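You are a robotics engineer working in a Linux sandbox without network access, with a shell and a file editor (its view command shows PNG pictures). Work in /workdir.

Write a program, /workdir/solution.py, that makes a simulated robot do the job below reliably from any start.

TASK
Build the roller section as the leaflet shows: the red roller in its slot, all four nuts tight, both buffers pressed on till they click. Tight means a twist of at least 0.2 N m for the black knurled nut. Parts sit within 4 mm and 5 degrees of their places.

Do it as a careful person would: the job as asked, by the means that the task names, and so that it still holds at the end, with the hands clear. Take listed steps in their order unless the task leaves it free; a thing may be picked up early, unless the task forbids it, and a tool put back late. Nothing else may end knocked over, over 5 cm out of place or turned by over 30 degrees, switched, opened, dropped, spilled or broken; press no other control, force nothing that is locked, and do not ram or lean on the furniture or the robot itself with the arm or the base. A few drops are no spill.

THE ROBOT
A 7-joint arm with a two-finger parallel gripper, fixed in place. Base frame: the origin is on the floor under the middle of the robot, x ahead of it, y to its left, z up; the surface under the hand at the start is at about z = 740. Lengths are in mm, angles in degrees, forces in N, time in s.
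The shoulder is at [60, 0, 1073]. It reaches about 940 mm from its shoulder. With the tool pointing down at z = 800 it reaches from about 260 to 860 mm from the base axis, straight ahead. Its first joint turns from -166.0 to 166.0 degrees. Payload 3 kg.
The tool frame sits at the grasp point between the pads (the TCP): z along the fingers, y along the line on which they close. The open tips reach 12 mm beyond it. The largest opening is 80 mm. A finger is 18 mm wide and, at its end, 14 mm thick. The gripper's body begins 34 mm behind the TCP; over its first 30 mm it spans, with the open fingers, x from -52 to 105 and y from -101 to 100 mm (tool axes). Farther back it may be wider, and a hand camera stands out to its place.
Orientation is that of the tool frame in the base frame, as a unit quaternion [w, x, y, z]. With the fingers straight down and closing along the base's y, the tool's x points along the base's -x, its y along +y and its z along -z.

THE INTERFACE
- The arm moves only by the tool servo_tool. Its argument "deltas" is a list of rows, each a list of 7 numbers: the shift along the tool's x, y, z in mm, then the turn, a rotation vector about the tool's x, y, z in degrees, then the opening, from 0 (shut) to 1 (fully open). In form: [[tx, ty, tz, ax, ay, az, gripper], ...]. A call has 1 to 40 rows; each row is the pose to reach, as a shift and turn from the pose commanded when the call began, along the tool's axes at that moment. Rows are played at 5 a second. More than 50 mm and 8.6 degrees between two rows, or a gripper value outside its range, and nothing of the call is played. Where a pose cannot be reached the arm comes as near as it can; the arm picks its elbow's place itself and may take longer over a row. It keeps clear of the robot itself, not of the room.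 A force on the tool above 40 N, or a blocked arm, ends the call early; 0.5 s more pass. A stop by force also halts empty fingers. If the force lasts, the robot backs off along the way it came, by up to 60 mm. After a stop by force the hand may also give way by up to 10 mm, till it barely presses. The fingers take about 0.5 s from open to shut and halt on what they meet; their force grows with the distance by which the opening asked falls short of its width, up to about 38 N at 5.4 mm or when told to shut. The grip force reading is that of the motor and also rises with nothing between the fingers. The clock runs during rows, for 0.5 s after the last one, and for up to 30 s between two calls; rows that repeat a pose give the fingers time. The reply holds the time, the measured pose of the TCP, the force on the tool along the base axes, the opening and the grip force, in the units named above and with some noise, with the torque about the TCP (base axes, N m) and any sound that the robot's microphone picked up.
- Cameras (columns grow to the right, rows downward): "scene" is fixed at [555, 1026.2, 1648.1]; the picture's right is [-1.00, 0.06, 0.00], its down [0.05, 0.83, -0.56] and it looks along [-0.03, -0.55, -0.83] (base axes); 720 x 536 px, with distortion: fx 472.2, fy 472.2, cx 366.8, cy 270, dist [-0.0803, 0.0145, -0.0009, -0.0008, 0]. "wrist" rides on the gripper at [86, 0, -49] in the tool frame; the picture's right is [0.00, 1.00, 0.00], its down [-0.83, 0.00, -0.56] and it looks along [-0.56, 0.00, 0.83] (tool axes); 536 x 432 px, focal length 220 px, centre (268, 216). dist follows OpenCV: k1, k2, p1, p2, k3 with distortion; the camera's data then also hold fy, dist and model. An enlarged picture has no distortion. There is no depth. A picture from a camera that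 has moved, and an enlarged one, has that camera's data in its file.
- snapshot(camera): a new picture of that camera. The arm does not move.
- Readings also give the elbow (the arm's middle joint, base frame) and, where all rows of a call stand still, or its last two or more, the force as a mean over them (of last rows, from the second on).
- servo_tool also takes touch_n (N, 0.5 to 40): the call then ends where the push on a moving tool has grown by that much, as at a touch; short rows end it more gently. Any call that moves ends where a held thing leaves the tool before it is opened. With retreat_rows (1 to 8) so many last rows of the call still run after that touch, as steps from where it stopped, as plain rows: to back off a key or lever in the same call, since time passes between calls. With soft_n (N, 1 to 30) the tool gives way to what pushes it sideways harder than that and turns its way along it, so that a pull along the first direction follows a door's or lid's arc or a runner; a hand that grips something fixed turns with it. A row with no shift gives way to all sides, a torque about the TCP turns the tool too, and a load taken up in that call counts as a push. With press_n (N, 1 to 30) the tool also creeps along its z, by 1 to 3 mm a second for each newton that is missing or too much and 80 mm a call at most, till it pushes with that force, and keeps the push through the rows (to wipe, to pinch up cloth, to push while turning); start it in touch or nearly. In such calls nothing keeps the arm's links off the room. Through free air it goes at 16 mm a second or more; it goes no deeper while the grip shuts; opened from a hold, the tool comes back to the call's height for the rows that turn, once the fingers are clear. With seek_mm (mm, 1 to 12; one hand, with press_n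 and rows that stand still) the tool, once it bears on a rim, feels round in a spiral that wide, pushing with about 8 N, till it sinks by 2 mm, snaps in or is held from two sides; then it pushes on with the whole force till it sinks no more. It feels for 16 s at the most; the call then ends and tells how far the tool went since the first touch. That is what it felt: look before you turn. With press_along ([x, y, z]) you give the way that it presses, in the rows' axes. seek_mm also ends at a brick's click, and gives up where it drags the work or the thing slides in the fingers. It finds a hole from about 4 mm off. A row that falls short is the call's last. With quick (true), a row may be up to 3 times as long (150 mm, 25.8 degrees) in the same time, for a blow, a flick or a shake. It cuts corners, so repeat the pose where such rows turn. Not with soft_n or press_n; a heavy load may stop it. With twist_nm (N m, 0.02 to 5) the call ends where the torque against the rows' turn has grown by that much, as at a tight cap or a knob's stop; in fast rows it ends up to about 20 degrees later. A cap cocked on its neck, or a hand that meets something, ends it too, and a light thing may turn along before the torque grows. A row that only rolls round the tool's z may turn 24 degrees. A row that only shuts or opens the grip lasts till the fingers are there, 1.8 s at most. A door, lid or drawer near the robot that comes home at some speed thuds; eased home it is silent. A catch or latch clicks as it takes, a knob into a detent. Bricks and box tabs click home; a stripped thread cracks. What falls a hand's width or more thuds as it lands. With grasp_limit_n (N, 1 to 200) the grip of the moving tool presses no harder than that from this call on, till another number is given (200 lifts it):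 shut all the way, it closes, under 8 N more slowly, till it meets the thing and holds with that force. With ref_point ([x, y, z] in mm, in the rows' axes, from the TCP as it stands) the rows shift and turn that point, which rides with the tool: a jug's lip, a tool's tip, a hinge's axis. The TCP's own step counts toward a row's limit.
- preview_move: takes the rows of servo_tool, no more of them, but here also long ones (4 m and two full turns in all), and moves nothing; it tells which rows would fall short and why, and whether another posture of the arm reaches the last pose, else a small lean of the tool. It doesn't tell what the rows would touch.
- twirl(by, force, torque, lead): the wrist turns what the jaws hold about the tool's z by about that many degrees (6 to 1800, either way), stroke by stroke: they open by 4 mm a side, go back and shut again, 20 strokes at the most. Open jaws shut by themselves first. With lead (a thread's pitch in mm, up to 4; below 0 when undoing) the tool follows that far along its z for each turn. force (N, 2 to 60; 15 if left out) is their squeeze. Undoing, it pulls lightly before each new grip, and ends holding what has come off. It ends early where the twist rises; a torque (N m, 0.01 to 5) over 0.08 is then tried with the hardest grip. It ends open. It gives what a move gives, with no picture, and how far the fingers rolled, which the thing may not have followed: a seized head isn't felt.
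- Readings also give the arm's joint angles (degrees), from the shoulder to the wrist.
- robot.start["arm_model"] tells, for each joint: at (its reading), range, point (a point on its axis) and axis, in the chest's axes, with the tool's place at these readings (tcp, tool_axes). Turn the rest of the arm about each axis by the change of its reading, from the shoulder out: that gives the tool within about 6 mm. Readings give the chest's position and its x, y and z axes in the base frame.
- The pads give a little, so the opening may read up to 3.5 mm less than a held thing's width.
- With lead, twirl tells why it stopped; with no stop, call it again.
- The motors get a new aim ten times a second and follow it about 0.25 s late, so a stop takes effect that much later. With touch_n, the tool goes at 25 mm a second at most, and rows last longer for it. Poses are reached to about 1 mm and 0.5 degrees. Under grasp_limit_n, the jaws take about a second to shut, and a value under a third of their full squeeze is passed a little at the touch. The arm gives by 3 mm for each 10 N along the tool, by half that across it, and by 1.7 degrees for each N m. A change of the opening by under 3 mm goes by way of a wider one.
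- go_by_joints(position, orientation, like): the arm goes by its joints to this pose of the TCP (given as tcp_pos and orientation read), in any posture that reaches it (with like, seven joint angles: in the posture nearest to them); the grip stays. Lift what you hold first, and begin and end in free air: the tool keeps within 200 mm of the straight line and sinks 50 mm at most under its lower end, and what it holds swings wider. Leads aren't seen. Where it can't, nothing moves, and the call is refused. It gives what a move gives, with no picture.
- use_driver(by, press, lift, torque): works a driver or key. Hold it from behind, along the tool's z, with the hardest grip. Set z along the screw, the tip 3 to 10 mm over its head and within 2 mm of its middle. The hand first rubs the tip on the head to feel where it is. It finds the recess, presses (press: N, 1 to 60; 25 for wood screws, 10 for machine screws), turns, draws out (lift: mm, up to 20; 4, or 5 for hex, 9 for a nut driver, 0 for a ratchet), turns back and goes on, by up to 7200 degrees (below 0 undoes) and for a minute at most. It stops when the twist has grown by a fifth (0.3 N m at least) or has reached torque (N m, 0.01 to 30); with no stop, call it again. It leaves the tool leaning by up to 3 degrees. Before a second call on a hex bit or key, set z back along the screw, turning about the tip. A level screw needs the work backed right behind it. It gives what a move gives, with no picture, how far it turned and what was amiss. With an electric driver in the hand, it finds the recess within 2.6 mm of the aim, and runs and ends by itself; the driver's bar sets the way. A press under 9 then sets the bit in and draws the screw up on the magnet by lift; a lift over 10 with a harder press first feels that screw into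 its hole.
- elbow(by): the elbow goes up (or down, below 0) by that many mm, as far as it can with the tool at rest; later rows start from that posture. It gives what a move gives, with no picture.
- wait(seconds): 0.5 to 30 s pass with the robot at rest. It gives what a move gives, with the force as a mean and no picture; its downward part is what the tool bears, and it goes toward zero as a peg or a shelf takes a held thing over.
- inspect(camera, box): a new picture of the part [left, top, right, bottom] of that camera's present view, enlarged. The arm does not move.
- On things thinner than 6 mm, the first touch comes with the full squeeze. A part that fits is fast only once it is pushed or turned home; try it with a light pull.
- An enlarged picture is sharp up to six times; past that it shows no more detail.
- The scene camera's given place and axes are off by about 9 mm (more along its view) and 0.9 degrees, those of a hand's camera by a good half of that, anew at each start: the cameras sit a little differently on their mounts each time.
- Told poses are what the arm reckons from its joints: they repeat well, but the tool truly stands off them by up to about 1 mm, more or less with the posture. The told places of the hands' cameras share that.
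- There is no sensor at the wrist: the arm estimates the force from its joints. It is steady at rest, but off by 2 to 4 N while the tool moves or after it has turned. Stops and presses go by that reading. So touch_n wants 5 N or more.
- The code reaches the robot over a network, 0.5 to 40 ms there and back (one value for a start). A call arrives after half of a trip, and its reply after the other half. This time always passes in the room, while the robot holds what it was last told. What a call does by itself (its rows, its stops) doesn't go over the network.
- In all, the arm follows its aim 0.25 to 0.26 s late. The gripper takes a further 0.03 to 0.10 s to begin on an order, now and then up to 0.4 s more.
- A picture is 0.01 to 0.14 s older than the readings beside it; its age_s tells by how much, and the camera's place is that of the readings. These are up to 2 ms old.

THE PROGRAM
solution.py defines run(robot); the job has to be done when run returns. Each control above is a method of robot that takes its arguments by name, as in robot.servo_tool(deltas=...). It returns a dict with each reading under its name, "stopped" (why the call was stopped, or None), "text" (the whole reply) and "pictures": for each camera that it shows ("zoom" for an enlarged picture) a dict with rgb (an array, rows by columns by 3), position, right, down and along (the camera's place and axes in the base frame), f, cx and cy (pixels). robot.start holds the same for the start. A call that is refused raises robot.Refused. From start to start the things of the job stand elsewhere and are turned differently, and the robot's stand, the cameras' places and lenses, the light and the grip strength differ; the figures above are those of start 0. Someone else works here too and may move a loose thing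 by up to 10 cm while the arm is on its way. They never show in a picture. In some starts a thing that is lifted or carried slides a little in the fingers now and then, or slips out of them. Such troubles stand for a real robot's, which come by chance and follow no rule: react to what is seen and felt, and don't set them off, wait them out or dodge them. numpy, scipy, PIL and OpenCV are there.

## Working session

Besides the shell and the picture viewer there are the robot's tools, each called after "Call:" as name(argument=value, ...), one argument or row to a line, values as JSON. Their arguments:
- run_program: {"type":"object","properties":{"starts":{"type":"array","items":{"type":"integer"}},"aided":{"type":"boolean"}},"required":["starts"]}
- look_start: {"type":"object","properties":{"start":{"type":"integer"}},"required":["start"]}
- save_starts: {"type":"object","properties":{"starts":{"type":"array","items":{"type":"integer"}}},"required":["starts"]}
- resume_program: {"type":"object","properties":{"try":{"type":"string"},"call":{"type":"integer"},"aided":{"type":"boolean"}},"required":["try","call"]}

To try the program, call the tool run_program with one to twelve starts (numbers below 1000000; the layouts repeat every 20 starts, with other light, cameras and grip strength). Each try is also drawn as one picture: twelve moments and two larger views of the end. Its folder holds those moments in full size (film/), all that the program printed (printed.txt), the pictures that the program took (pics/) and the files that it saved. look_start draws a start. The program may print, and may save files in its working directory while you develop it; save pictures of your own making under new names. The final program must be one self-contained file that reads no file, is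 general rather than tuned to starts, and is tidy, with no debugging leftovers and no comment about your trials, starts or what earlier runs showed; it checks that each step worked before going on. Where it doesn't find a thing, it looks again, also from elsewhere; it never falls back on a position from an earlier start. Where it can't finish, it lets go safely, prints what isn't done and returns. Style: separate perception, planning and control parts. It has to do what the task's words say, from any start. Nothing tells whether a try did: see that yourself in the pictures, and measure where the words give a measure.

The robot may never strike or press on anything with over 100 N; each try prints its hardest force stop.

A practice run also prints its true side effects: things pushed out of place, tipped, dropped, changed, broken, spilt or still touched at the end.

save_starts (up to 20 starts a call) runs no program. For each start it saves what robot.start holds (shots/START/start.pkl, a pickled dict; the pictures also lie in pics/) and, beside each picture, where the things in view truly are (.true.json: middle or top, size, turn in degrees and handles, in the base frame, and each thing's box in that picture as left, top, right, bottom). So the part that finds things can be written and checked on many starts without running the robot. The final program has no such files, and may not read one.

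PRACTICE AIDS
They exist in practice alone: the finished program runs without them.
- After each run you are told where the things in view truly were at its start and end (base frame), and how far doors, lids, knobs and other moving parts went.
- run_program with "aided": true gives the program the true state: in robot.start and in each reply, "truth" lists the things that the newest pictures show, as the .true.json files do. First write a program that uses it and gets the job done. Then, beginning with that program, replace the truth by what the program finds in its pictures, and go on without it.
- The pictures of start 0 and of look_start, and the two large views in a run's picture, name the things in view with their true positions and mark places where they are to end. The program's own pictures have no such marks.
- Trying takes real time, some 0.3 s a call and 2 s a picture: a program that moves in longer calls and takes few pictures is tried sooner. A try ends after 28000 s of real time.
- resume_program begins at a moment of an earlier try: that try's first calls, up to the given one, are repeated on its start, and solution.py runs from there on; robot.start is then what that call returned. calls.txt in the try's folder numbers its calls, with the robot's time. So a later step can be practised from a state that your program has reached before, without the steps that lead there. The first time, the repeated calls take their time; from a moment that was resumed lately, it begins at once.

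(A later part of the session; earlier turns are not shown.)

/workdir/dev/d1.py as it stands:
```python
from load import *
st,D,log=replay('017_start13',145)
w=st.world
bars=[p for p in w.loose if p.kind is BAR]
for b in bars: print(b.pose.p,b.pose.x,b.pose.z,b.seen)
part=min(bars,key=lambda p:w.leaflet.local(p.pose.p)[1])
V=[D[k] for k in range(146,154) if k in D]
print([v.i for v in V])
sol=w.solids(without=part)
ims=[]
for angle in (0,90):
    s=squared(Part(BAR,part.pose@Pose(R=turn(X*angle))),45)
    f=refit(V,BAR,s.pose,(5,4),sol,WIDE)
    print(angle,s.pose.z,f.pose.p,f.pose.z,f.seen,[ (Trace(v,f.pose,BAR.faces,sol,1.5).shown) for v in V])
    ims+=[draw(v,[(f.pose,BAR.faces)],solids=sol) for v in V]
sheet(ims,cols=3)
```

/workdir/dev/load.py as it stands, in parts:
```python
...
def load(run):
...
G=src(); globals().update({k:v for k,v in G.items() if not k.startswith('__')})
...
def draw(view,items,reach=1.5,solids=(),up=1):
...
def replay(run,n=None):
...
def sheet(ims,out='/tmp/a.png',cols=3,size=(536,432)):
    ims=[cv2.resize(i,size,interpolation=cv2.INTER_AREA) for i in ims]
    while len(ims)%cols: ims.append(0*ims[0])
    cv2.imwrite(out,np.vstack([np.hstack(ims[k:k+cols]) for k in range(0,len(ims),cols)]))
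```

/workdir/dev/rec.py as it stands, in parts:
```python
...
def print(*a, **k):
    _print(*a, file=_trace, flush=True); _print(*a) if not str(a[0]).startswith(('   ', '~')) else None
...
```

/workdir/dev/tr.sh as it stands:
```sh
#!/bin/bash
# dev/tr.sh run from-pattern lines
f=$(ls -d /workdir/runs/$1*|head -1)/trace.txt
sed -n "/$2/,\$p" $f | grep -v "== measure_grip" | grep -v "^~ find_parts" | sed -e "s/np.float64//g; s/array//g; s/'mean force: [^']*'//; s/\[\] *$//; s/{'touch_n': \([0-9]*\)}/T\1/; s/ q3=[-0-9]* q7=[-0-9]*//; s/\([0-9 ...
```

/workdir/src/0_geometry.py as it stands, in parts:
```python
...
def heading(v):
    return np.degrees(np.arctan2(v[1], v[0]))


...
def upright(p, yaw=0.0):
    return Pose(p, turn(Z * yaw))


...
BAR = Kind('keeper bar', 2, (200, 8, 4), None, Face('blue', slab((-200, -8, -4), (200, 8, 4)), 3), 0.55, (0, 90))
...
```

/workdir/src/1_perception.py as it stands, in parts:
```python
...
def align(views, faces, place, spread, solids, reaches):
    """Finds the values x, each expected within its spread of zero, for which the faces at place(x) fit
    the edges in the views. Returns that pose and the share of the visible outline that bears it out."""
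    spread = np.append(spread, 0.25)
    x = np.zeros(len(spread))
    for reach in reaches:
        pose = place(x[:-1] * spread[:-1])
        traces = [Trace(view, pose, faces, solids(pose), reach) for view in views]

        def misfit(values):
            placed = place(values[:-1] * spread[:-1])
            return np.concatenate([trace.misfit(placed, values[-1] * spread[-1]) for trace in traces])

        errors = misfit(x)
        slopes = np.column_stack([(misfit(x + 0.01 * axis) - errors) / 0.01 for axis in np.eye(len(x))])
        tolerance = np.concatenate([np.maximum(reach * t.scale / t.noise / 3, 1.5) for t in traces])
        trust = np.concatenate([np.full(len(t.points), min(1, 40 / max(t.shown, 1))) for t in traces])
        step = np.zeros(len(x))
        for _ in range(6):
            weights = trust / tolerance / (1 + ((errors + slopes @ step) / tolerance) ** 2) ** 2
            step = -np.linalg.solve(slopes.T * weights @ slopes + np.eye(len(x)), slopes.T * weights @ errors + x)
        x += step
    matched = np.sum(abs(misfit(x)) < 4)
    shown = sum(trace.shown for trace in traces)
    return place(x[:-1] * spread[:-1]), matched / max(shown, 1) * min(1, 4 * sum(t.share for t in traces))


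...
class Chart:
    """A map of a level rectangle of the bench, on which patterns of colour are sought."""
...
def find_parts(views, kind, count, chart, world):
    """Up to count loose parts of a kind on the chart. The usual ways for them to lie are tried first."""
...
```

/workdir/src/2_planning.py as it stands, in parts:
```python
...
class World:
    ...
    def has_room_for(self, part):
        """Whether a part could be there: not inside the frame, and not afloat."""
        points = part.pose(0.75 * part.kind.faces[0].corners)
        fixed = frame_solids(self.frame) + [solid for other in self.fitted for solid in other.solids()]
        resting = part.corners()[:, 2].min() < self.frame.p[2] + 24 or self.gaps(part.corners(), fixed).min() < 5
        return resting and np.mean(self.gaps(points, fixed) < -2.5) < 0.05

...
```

View /tmp/a.png

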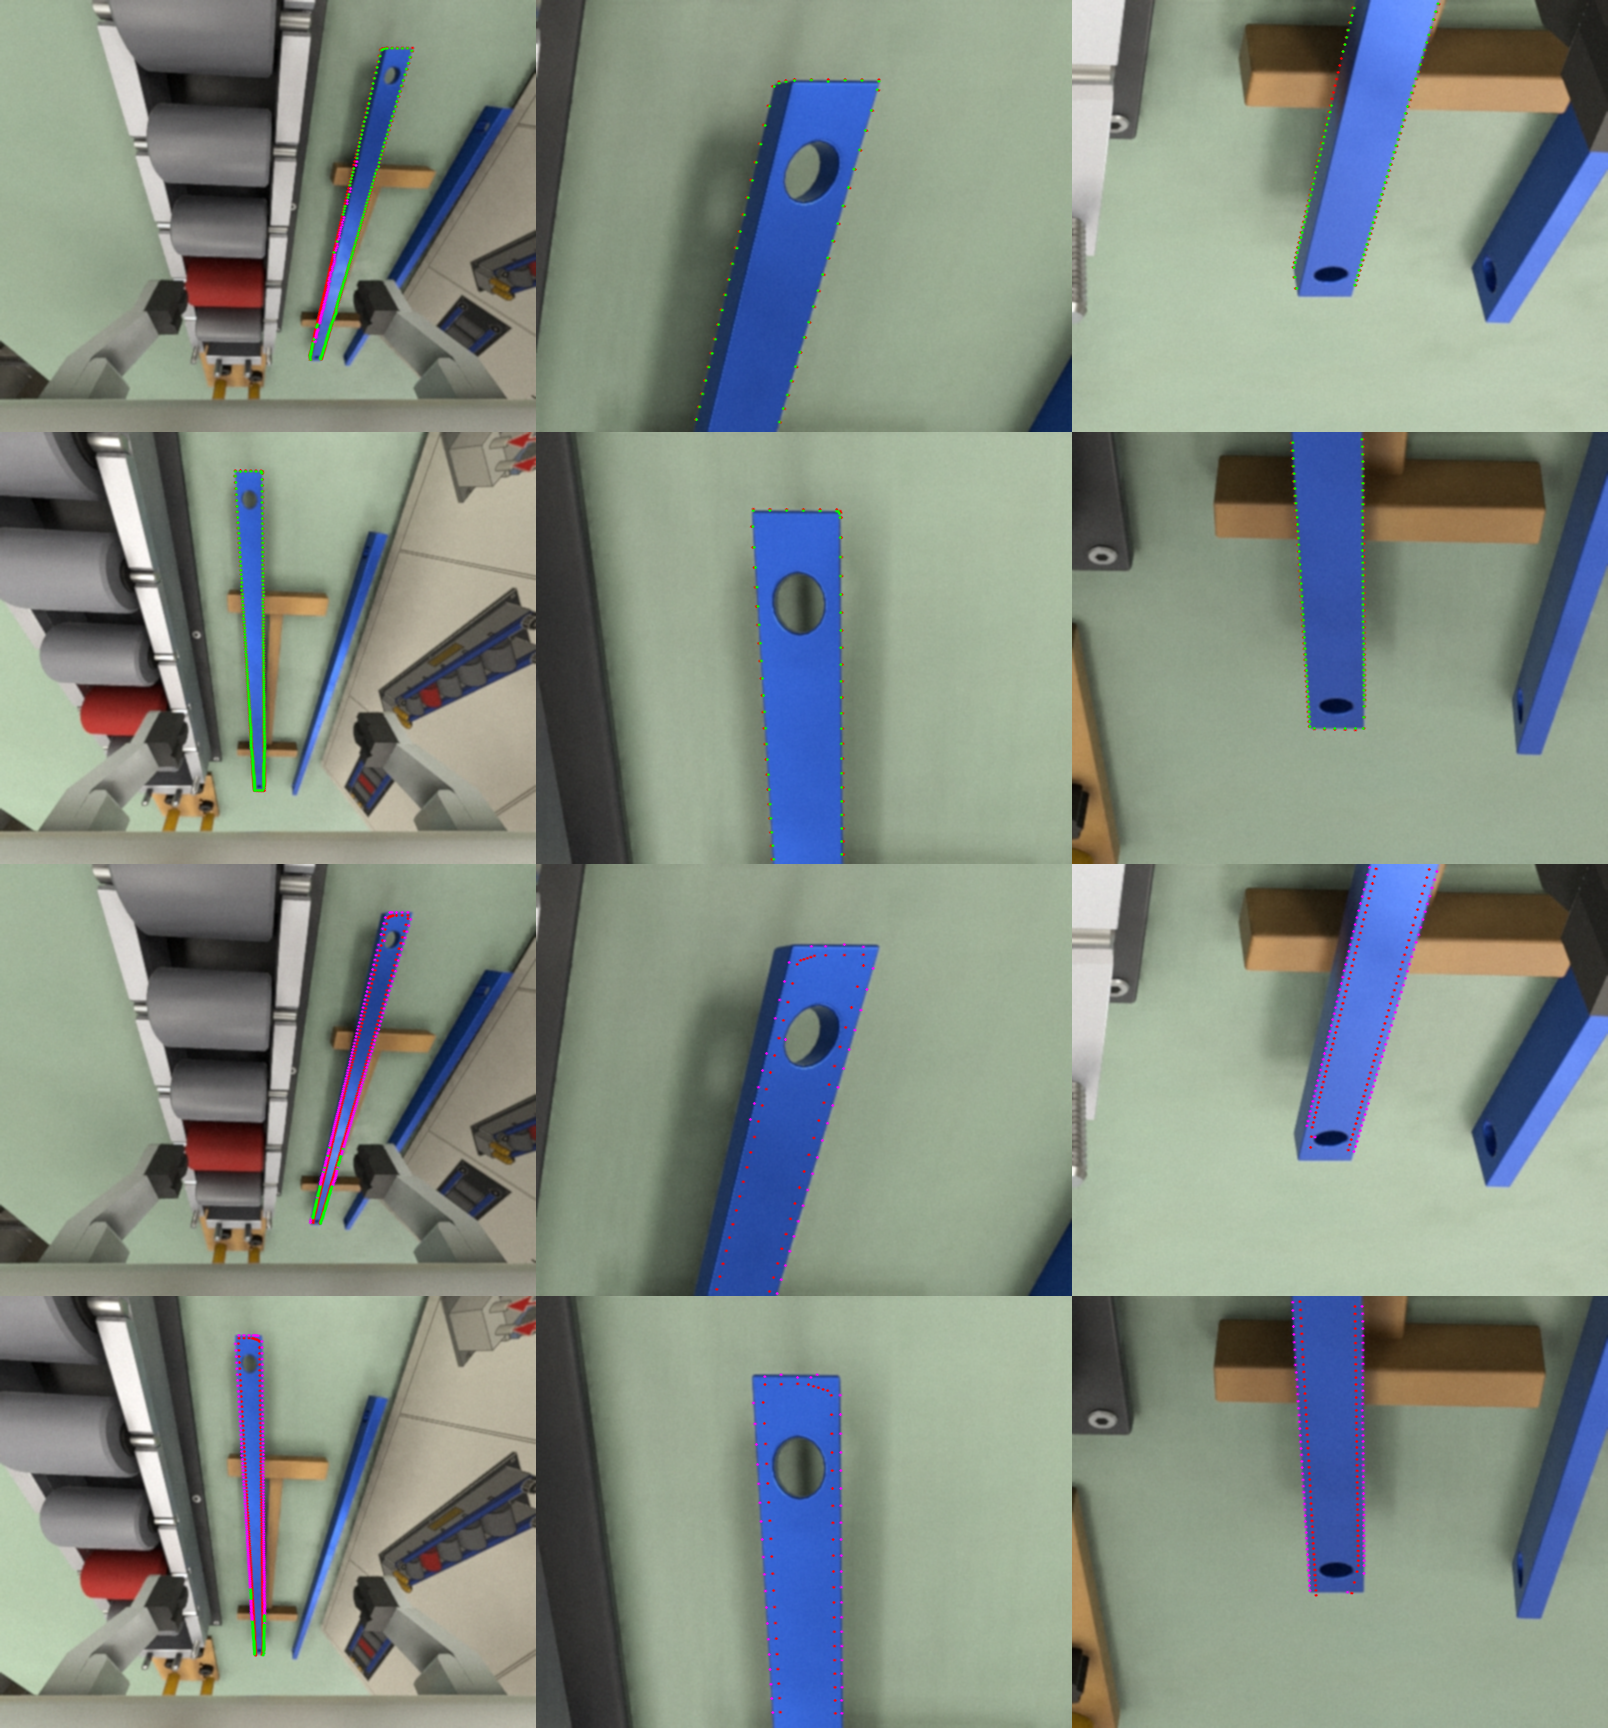

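```bash
cd /workdir; for s in 0 13 15 19; do echo == $s; grep -E "== place|^~ measure_grip" runs/017_start$s/trace.txt | sed -e "s/np.float64//g; s/array//g; s/'part'.*//; s/  */ /g; s/~ measure_grip//; s/real.*//; s/[(),]//g" | awk '/place/{printf "\n%s %s:", $4,$5; n=0; next}{ if(n<2) printf "%s |",$0; n++}'; echo; done | cut -c1-170; grep -h "real time" runs/017*/trace.txt; for s in 0 15; do ls runs/017_start$s/pics/*.png | wc -l; done
```

```text
== 0

roller 1: [-0.23 0.1  24. ] [-0.35 0.  0.07]  | [-0.12 0.12 23.91] [-0.31 0.  0.1 ]  |
roller 2: [-0.29 -0.01 18.77] [ 0.06 0.  -0.11]  |
roller 3: [-0.56 -0.  18.58] [ 0.22 -0.  -0.2 ]  |
roller 4: [-0.54 -0.05 18.86] [ 0.32 -0.  -0.32]  |
roller 5: [-0.4  -0.04 19.36] [ 0.4  0.  -0.08]  |
bar 1: [31.3  0.01 12.38] [ 0.15 3.03 -0.11]  | [31.65 0.02 12.74] [ 0.43 3.  -0.11]  |
bar 1: [31.54 0.07 10.13] [-0.23 0.08 -0.21]  | [31.98 0.09 11.15] [-0.05 0.16 -0.2 ]  |
bar 1: [31.41 -0.05 9.38] [-0.41 0.18 -0.04]  | [31.4  -0.04 9.5 ] [-0.65 0.17 -0.04]  |
bar 2: [31.86 -0.03 11.75] [ 0.3  1.55 -0.02]  | [31.95 -0.03 11.85] [ 0.61 1.51 -0.02]  |
nut 1: [ 0.69 0.07 11.93] [-0.01 -0.89 -0. ]  |
nut 2: [-0.59 0.03 12.56] [-0.12 -0.98 0. ]  |
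nut 3: [-0.24 0.51 12.32] [-1.16 -0.47 -0. ]  |
nut 4: [-0.17 -0.45 14.96] [ 0.18 -0.62 0. ]  | [ 0.09 0.11 14.77] [-0.47 -1.02 -0. ]  |
buffer 1: [-0.07 -0.06 15.91] [ 0.14 1.07 -0. ]  |
buffer 2: [-0.9  -0.06 17.01] [0.58 0.92 0. ]  |
== 13

roller 1: [-0.51 0.17 19.3 ] [-0.11 0.  0.73]  |
roller 2: [-1.41 0.15 19.93] [-0.09 -0.  0.99]  | [-1.64 0.13 20.12] [-0.12 -0.  1.03]  |
roller 3: [-0.67 0.13 18.98] [-0.13 -0.  0.98]  |
roller 4: [-0.01 0.11 19.26] [0.09 0.  0.15]  |
roller 5: [-0.42 0.1  19.24] [-0.07 -0.  0.57]  |
== 15

roller 1: [-0.16 0.21 19.85] [-0.27 -0.  -0.02]  |
roller 2: [ 0.03 0.1  18.42] [ 0.2  -0.  -0.04]  |
roller 3: [-0.68 0.15 18.64] [-0.13 0.  0.36]  |
roller 4: [ 1.22 0.12 18.32] [-0.02 -0.  0.06]  |
roller 5: [ 0.03 0.19 19.09] [-0.06 0.  0.07]  |
bar 1: [32.49 0.11 10.74] [-0.74 0.54 0.04]  | [31.97 0.14 11.05] [-1.26 0.56 0.05]  |
bar 2: [32.46 0.19 10.09] [ 1.01 -0.38 -0.09]  | [32.04 0.12 10.27] [ 1.71 -0.35 -0.08]  |
nut 1: [ 1.88 0.07 11.29] [ 0.68 -1.19 0. ]  | [ 2.06 -0.02 11.21] [ 0.97 -1.85 -0. ]  |
nut 2: [-1.03 0.06 12.63] [ 0.1  -0.49 0. ]  |
nut 3: [ 0.38 0.1  12.17] [-0.41 -0.96 0. ]  |
== 19

roller 1: [-0.15 -0.28 20. ] [-0.06 -0.  -0.22]  |
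roller 2: [-0.53 -0.32 18.75] [0.1  0.  0.15]  |
roller 3: [-0.46 -0.27 19.2 ] [0.05 0.  0.08]  |
roller 4: [-0.2  -0.19 19.17] [-0.2  -0.  0.19]  |
roller 5: [-0.29 -0.2  19.07] [-0.06 0.  -0.06]  |
bar 1: [31.54 -0.13 10.88] [ 0.04 0.71 -0.06]  | [31.85 -0.14 10.9 ] [-0.11 0.71 -0.06]  |
bar 2: [32.33 -0.12 10.41] [ 0.66 -0.12 -0.03]  | [32.76 -0.19 10.37] [ 1.04 -0.15 -0.02]  |
nut 1: [-1.46 0.34 13.25] [0.03 0.01 0. ]  |
nut 2: [-0.19 -0.43 12.29] [ 0.46 -0.73 0. ]  |
nut 3: [-0.27 -0.46 12.49] [ 0.06 -0.59 -0. ]  |
nut 4: [-0.07 -0.22 12.43] [ 0.09 -0.89 -0. ]  |
real time 946.0543904304504
real time 455.1729187965393
real time 736.071207523346
real time 733.8314838409424
215
157
```

```bash
cd /workdir; dev/tr.sh 017_start0 "state 339" 42 200;  dev/tr.sh 017_start0 "state 651" 40 200
```

```text
~ state 339
~ == fetch nut 1 real 417
~ plan_pick tool [382.96 670.91 766.07] yaw/lean ((254.98), ([-0., -0., 0.])) open 33 w 26 (0.2s)
 #340 servo n=10 p=[415.9, 681.7, 868.0] F=[0.5, 0.7, -1.7] M=-0.04 w=79.6 t=449.3 
 #342 servo n=3 p=[376.2, 663.8, 868.2] F=[-0.2, 0.3, -0.6] M=0.05 w=79.6 t=450.5 
~ measure nut [383.56 670.82 755.04] x[-0.71 0.71 0. ] z[0. 0. 1.] seen 1.00 (0.0s)
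~ plan_pick tool [383.56 670.82 767.54] yaw/lean ((254.98), ([-0., 0., 0.])) open 33 w 26 (0.1s)
 #344 servo n=12 p=[383.0, 670.5, 837.1] F=[0.9, 0.4, -1.2] M=-0.09 w=79.6 t=453.8 
 #345 servo n=6 T10 p=[383.3, 671.0, 791.6] F=[-2.1, -0.5, 2.0] M=0.02 w=33.4 t=456.5 
~ last look [-0.5 0.35 -0.92]
 #347 servo n=10 T7 p=[383.3, 671.0, 766.7] F=[0.5, 0.8, -0.2] M=0.17 w=33.4 t=459.1 
 #348 servo n=3 p=[383.3, 671.0, 766.7] F=[0.3, 0.9, -0.2] M=0.12 w=25.3 t=460.4 
 #349 servo n=6 p=[383.3, 670.8, 791.2] F=[0.2, 0.3, -2.3] M=-0.27 w=25.3 t=462.2 
 #350 servo n=6 p=[383.6, 670.9, 851.1] F=[0.6, 1.1, -1.3] M=-0.16 w=25.3 t=463.9 
~ == place nut 1 real 430
 #351 servo n=20 p=[722.3, 338.4, 866.8] F=[0.1, 1.1, -1.6] M=-0.03 w=25.3 t=468.7 
 #352 elbow n=0 {'by': 6.25} p=[722.3, 338.2, 866.8] F=[-0.9, 0.5, -0.8] M=-0.1 w=25.3 t=469.6 
 #353 servo n=7 p=[722.2, 339.3, 831.6] F=[0.8, 0.6, -1.2] M=0.15 w=25.3 t=471.5 
~ measure_grip (([ 0.69, 0.07, 11.93]), ([-0.01, -0.89, -0. ]), 'part', ([722.04, 338.47, 820.11]))
 #356 servo n=3 p=[722.1, 339.0, 831.8] F=[1.2, 1.0, -1.2] M=0.11 w=25.3 t=472.8 
 #357 servo n=11 T6 p=[722.1, 338.6, 820.8] F=[-0.6, -0.5, 3.5] M=0.07 w=25.3 t=475.5 
 #358 servo n=3 p=[722.2, 338.5, 819.6] F=[-0.3, -0.8, 0.9] M=-0.13 w=35.1 t=476.9 
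 #359 servo n=10 p=[722.8, 338.4, 879.4] F=[-1.2, -0.8, -1.4] M=-0.37 w=35.1 t=479.4 
~ == tighten nut 1 real 447
 #360 servo n=17 p=[722.3, 338.4, 863.3] F=[0.5, 0.9, -0.2] M=-0.09 w=35.1 t=483.4 
~ locate nut (([-0.29, 0.65, 4.44]), ([-0.66, 2.19, -0. ]), (0.98))
 #363 servo n=7 p=[722.1, 338.1, 832.7] F=[-0.7, 0.0, -0.1] M=0.04 w=32.1 t=485.5 
 #364 servo n=8 T7 p=[722.4, 338.7, 819.6] F=[-1.1, 0.3, -0.3] M=0.06 w=32.1 t=487.6 
 #365 servo n=3 p=[722.4, 338.6, 819.6] F=[-1.4, 0.1, 2.1] M=0.05 w=24.7 t=488.8 
 #366 servo n=7 {'twist_nm': 0.28} p=[722.0, 338.6, 819.1] F=[-2.2, -4.0, 3.8] M=-0.27 w=24.7 t=490.7 
 #367 servo n=10 p=[723.0, 338.1, 819.2] F=[1.9, -1.2, 0.0] M=-0.15 w=31.7 t=493.4 
 #368 servo n=3 p=[723.0, 338.4, 819.0] F=[0.8, -1.3, 2.2] M=-0.02 w=25.3 t=494.6 
 #369 servo n=7 {'twist_nm': 0.28} p=[721.3, 338.1, 818.4] F=[-3.7, -2.3, 5.9] M=-0.38 w=25.3 t=496.5 
 #370 servo n=9 p=[722.2, 338.0, 817.1] F=[0.3, 1.6, 0.0] M=-0.13 w=32.1 t=499.4 
 #371 servo n=3 p=[722.6, 338.3, 817.5] F=[0.6, 1.2, 0.1] M=0.0 w=24.9 t=500.6 
 #372 servo n=7 {'twist_nm': 0.28} p=[721.5, 338.4, 816.9] F=[-6.0, -2.8, 2.4] M=-0.4 w=24.9 t=502.5 
 #373 servo n=10 p=[722.8, 339.0, 816.9] F=[-1.0, -0.3, 0.4] M=-0.11 w=31.9 t=505.6 
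 #374 servo n=3 p=[722.5, 338.4, 816.9] F=[-1.3, 0.0, -0.4] M=0.0 w=25.3 t=506.8 
 #375 servo n=7 {'twist_nm': 0.28} p=[721.7, 338.4, 816.6] F=[-2.3, -3.9, 1.6] M=-0.2 w=25.3 t=508.7 
 #376 servo n=10 p=[722.7, 338.5, 816.8] F=[0.7, -0.7, 0.4] M=-0.14 w=32.3 t=511.7 
 #377 servo n=3 p=[722.8, 338.5, 817.2] F=[0.8, -0.2, 1.6] M=-0.13 w=24.9 t=512.8 
 #378 servo n=7 {'twist_nm': 0.28} p=[721.8, 338.5, 816.7] F=[-2.7, -1.8, 4.8] M=-0.1 w=24.9 t=515.1 
~ state 651
~ == fetch buffer 1 real 881
~ plan_pick tool [285.95 739.2 783.44] yaw/lean ((389.98), ([-0., 0., 0.])) open 40 w 24 (0.1s)
 #652 servo n=14 p=[325.6, 747.7, 882.3] F=[0.7, 0.6, 0.7] M=-0.15 w=80.0 t=1008.7 
 #654 servo n=6 p=[279.0, 731.5, 882.5] F=[0.7, 0.5, -0.2] M=-0.11 w=80.0 t=1010.5 
~ measure buffer [286.56 738.93 768.63] x[-0.71 0.71 0. ] z[ 0. -0. 1.] seen 1.00 (0.1s)
~ plan_pick tool [286.56 738.93 784.63] yaw/lean ((284.98), ([ 0., 0., -0.])) open 40 w 24 (0.1s)
 #656 servo n=8 p=[286.6, 739.0, 854.3] F=[0.3, 0.5, 0.0] M=-0.15 w=80.0 t=1012.8 
 #657 servo n=6 T10 p=[286.5, 739.1, 808.6] F=[0.7, 0.7, 1.2] M=0.03 w=40.1 t=1015.5 
~ last look [ 0.1 -0.08 0.3 ]
 #659 servo n=9 T7 p=[286.4, 739.0, 785.1] F=[0.0, -1.5, -0.5] M=0.17 w=40.1 t=1017.9 
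 #660 servo n=3 p=[286.4, 739.0, 785.1] F=[0.0, -1.4, -0.5] M=0.16 w=22.8 t=1019.2 
 #661 servo n=6 p=[286.2, 739.0, 810.2] F=[-0.9, -1.1, -1.4] M=-0.16 w=22.8 t=1021.0 
 #662 servo n=7 p=[286.1, 738.9, 870.4] F=[-0.1, -0.9, -1.4] M=-0.2 w=22.8 t=1022.9 
~ == place buffer 1 real 896
 #663 servo n=11 p=[421.6, 602.0, 887.0] F=[-1.2, 0.2, -0.5] M=-0.09 w=22.8 t=1025.7 
 #664 servo n=7 p=[422.1, 602.4, 851.8] F=[-1.0, -1.5, -0.5] M=0.08 w=22.8 t=1027.6 
~ measure_grip (([-0.07, -0.06, 15.91]), ([ 0.14, 1.07, -0. ]), 'part', ([422.52, 602.51, 836.01]))
 #667 servo n=3 p=[421.5, 602.6, 851.8] F=[-1.4, -1.4, -0.7] M=0.01 w=22.8 t=1028.9 
 #668 servo n=23 T9 p=[421.7, 602.2, 827.4] F=[0.5, 0.0, -0.1] M=-0.03 w=23.0 t=1034.0 ['heard: snap', "stopped in row 23: the force on the tool changed by as much as was asked; the commanded pose now
 #669 servo n=3 p=[421.7, 602.2, 827.4] F=[0.1, 0.2, -0.4] M=-0.14 w=32.9 t=1035.3 
 #670 servo n=10 p=[422.1, 602.6, 886.9] F=[1.6, 0.6, -0.7] M=-0.1 w=32.9 t=1037.8 
~ locate buffer (([ 0.4 , -0.18, 0.37]), ([-0.44, -0.49, -0. ]), (1.0))
~ state 672
~ == fetch buffer 2 real 913
~ plan_pick tool [260.4 705.79 783.39] yaw/lean ((284.98), ([-0., -0., 0.])) open 40 w 24 (0.1s)
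 #673 servo n=8 p=[302.5, 715.3, 881.0] F=[1.4, 0.8, 0.2] M=0.04 w=80.0 t=1040.2 
 #675 servo n=6 p=[252.2, 698.5, 882.6] F=[1.7, 1.3, -1.3] M=0.1 w=80.0 t=1042.0 
~ measure buffer [261.47 705.07 769.67] x[-0.71 0.71 0. ] z[ 0. -0. 1.] seen 1.00 (0.1s)
~ plan_pick tool [261.47 705.07 785.67] yaw/lean ((314.98), ([ 0., 0., -0.])) open 40 w 24 (0.1s)
 #677 servo n=3 p=[261.0, 704.9, 856.3] F=[1.9, 0.8, -1.0] M=-0.01 w=80.0 t=1043.4 
 #678 servo n=6 T10 p=[261.3, 704.6, 809.8] F=[-0.9, -0.2, 1.6] M=0.15 w=40.1 t=1046.1 
~ last look [-0. 0.01 0.11]
 #680 servo n=9 T7 p=[261.7, 705.2, 785.8] F=[-0.3, 1.3, -0.1] M=0.1 w=40.1 t=1048.5 
 #681 servo n=3 p=[261.8, 705.2, 786.1] F=[-0.8, 1.8, -0.2] M=-0.09 w=23.0 t=1049.8 
 #682 servo n=6 p=[261.1, 704.8, 811.0] F=[0.1, -0.9, -3.0] M=-0.22 w=23.0 t=1051.5 
 #683 servo n=6 p=[261.4, 704.8, 870.5] F=[0.2, -0.3, -2.4] M=-0.41 w=23.0 t=1053.3 
~ == place buffer 2 real 926
 #684 servo n=11 p=[394.6, 575.0, 886.3] F=[-0.2, 0.8, -1.2] M=-0.25 w=23.0 t=1056.1 
 #685 servo n=7 p=[394.3, 575.2, 851.8] F=[-0.4, 0.1, 0.2] M=-0.13 w=23.0 t=1058.1 
```

```bash
cd /workdir; python3 - <<'E'
import re
s=open('src/1_perception.py').read()
s=s.replace("""        x += step
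""","""        x += step
        x[-1] = np.clip(x[-1], -1.5, 1.5)
""")
open('src/1_perception.py','w').write(s)
E
cd dev; python3 d1.py; cat > d2.py <<'E'
from load import *
st,D,log=replay('017_start15',209)
w=st.world
V=[D[k] for k in range(203,210) if k in D]
print([v.i for v in V])
chart=Chart(w.frame,(560,340),3)
_r=G['refit']
def r(*a):
    f=_r(*a); print('  ',a[2].p,heading(a[2].x).round(),'->',f.pose.p,f.pose.x,f.pose.z,round(f.seen,2),w.has_room_for(f)); return f
G['refit']=r
P=find_parts(V,BAR,1,chart,w)
true=upright((287.2,446.5,744.5),139.6)
sheet([draw(v,[(true,BAR.faces)]) for v in V],cols=2,size=(720,560))
E
python3 d2.py; cd ..; for s in 0 13 15 19; do python3 - <<E
import pickle
L=pickle.load(open('runs/017_start$s/log.pkl','rb'))
print($s,max(r.get('gripper_force',0) for _,_,r in L))
E
done
```

```text
[418.62 409.01 755.34] [-0.73  0.68 -0.01] [0.21 0.23 0.95] 0.976258309591643
[341.72 374.2  743.67] [ 0.68 -0.74  0.  ] [0.03 0.03 1.  ] 0.8343834383438344
[147, 148, 149, 151, 152, 153]
0 [-0.  0.  1.] [420.61 410.7  759.17] [0.01 0.02 1.  ] 0.9306698002350177 [np.int64(275), np.int64(51), np.int64(92), np.int64(283), np.int64(51), np.int64(99)]
90 [ 0.68  0.73 -0.  ] [418.91 411.87 761.59] [ 0.66  0.71 -0.25] 0.34545454545454546 [np.int64(269), np.int64(50), np.int64(90), np.int64(274), np.int64(48), np.int64(94)]
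[204, 206, 208, 209]
   [293.29 446.66 751.05] 139.0 -> [284.71 445.95 741.14] [-0.77  0.64 -0.02] [-0.03 -0.01  1.  ] 0.97 False
   [297.53 446.65 755.05] 139.0 -> [285.9  445.58 741.82] [-0.76  0.64 -0.01] [0.63 0.75 0.18] 0.95 False
   [592.42 469.82 796.02] 135.0 -> [589.99 471.11 791.08] [-0.71  0.71  0.  ] [0.01 0.01 1.  ] 0.99 True
   [318.76 463.58 796.06] 141.0 -> [303.91 454.46 771.45] [-0.76  0.65 -0.  ] [-0.03 -0.03  1.  ] 0.73 False
   [594.54 467.69 800.01] 135.0 -> [589.26 470.91 791.79] [-0.69  0.72  0.03] [ 0.72  0.69 -0.03] 0.57 False
   [325.13 461.46 800.05] 141.0 -> [309.53 451.09 773.47] [-0.77  0.64 -0.01] [0.64 0.76 0.07] 0.73 True
0 38.8
13 26.7
15 22.7
19 32.8
```

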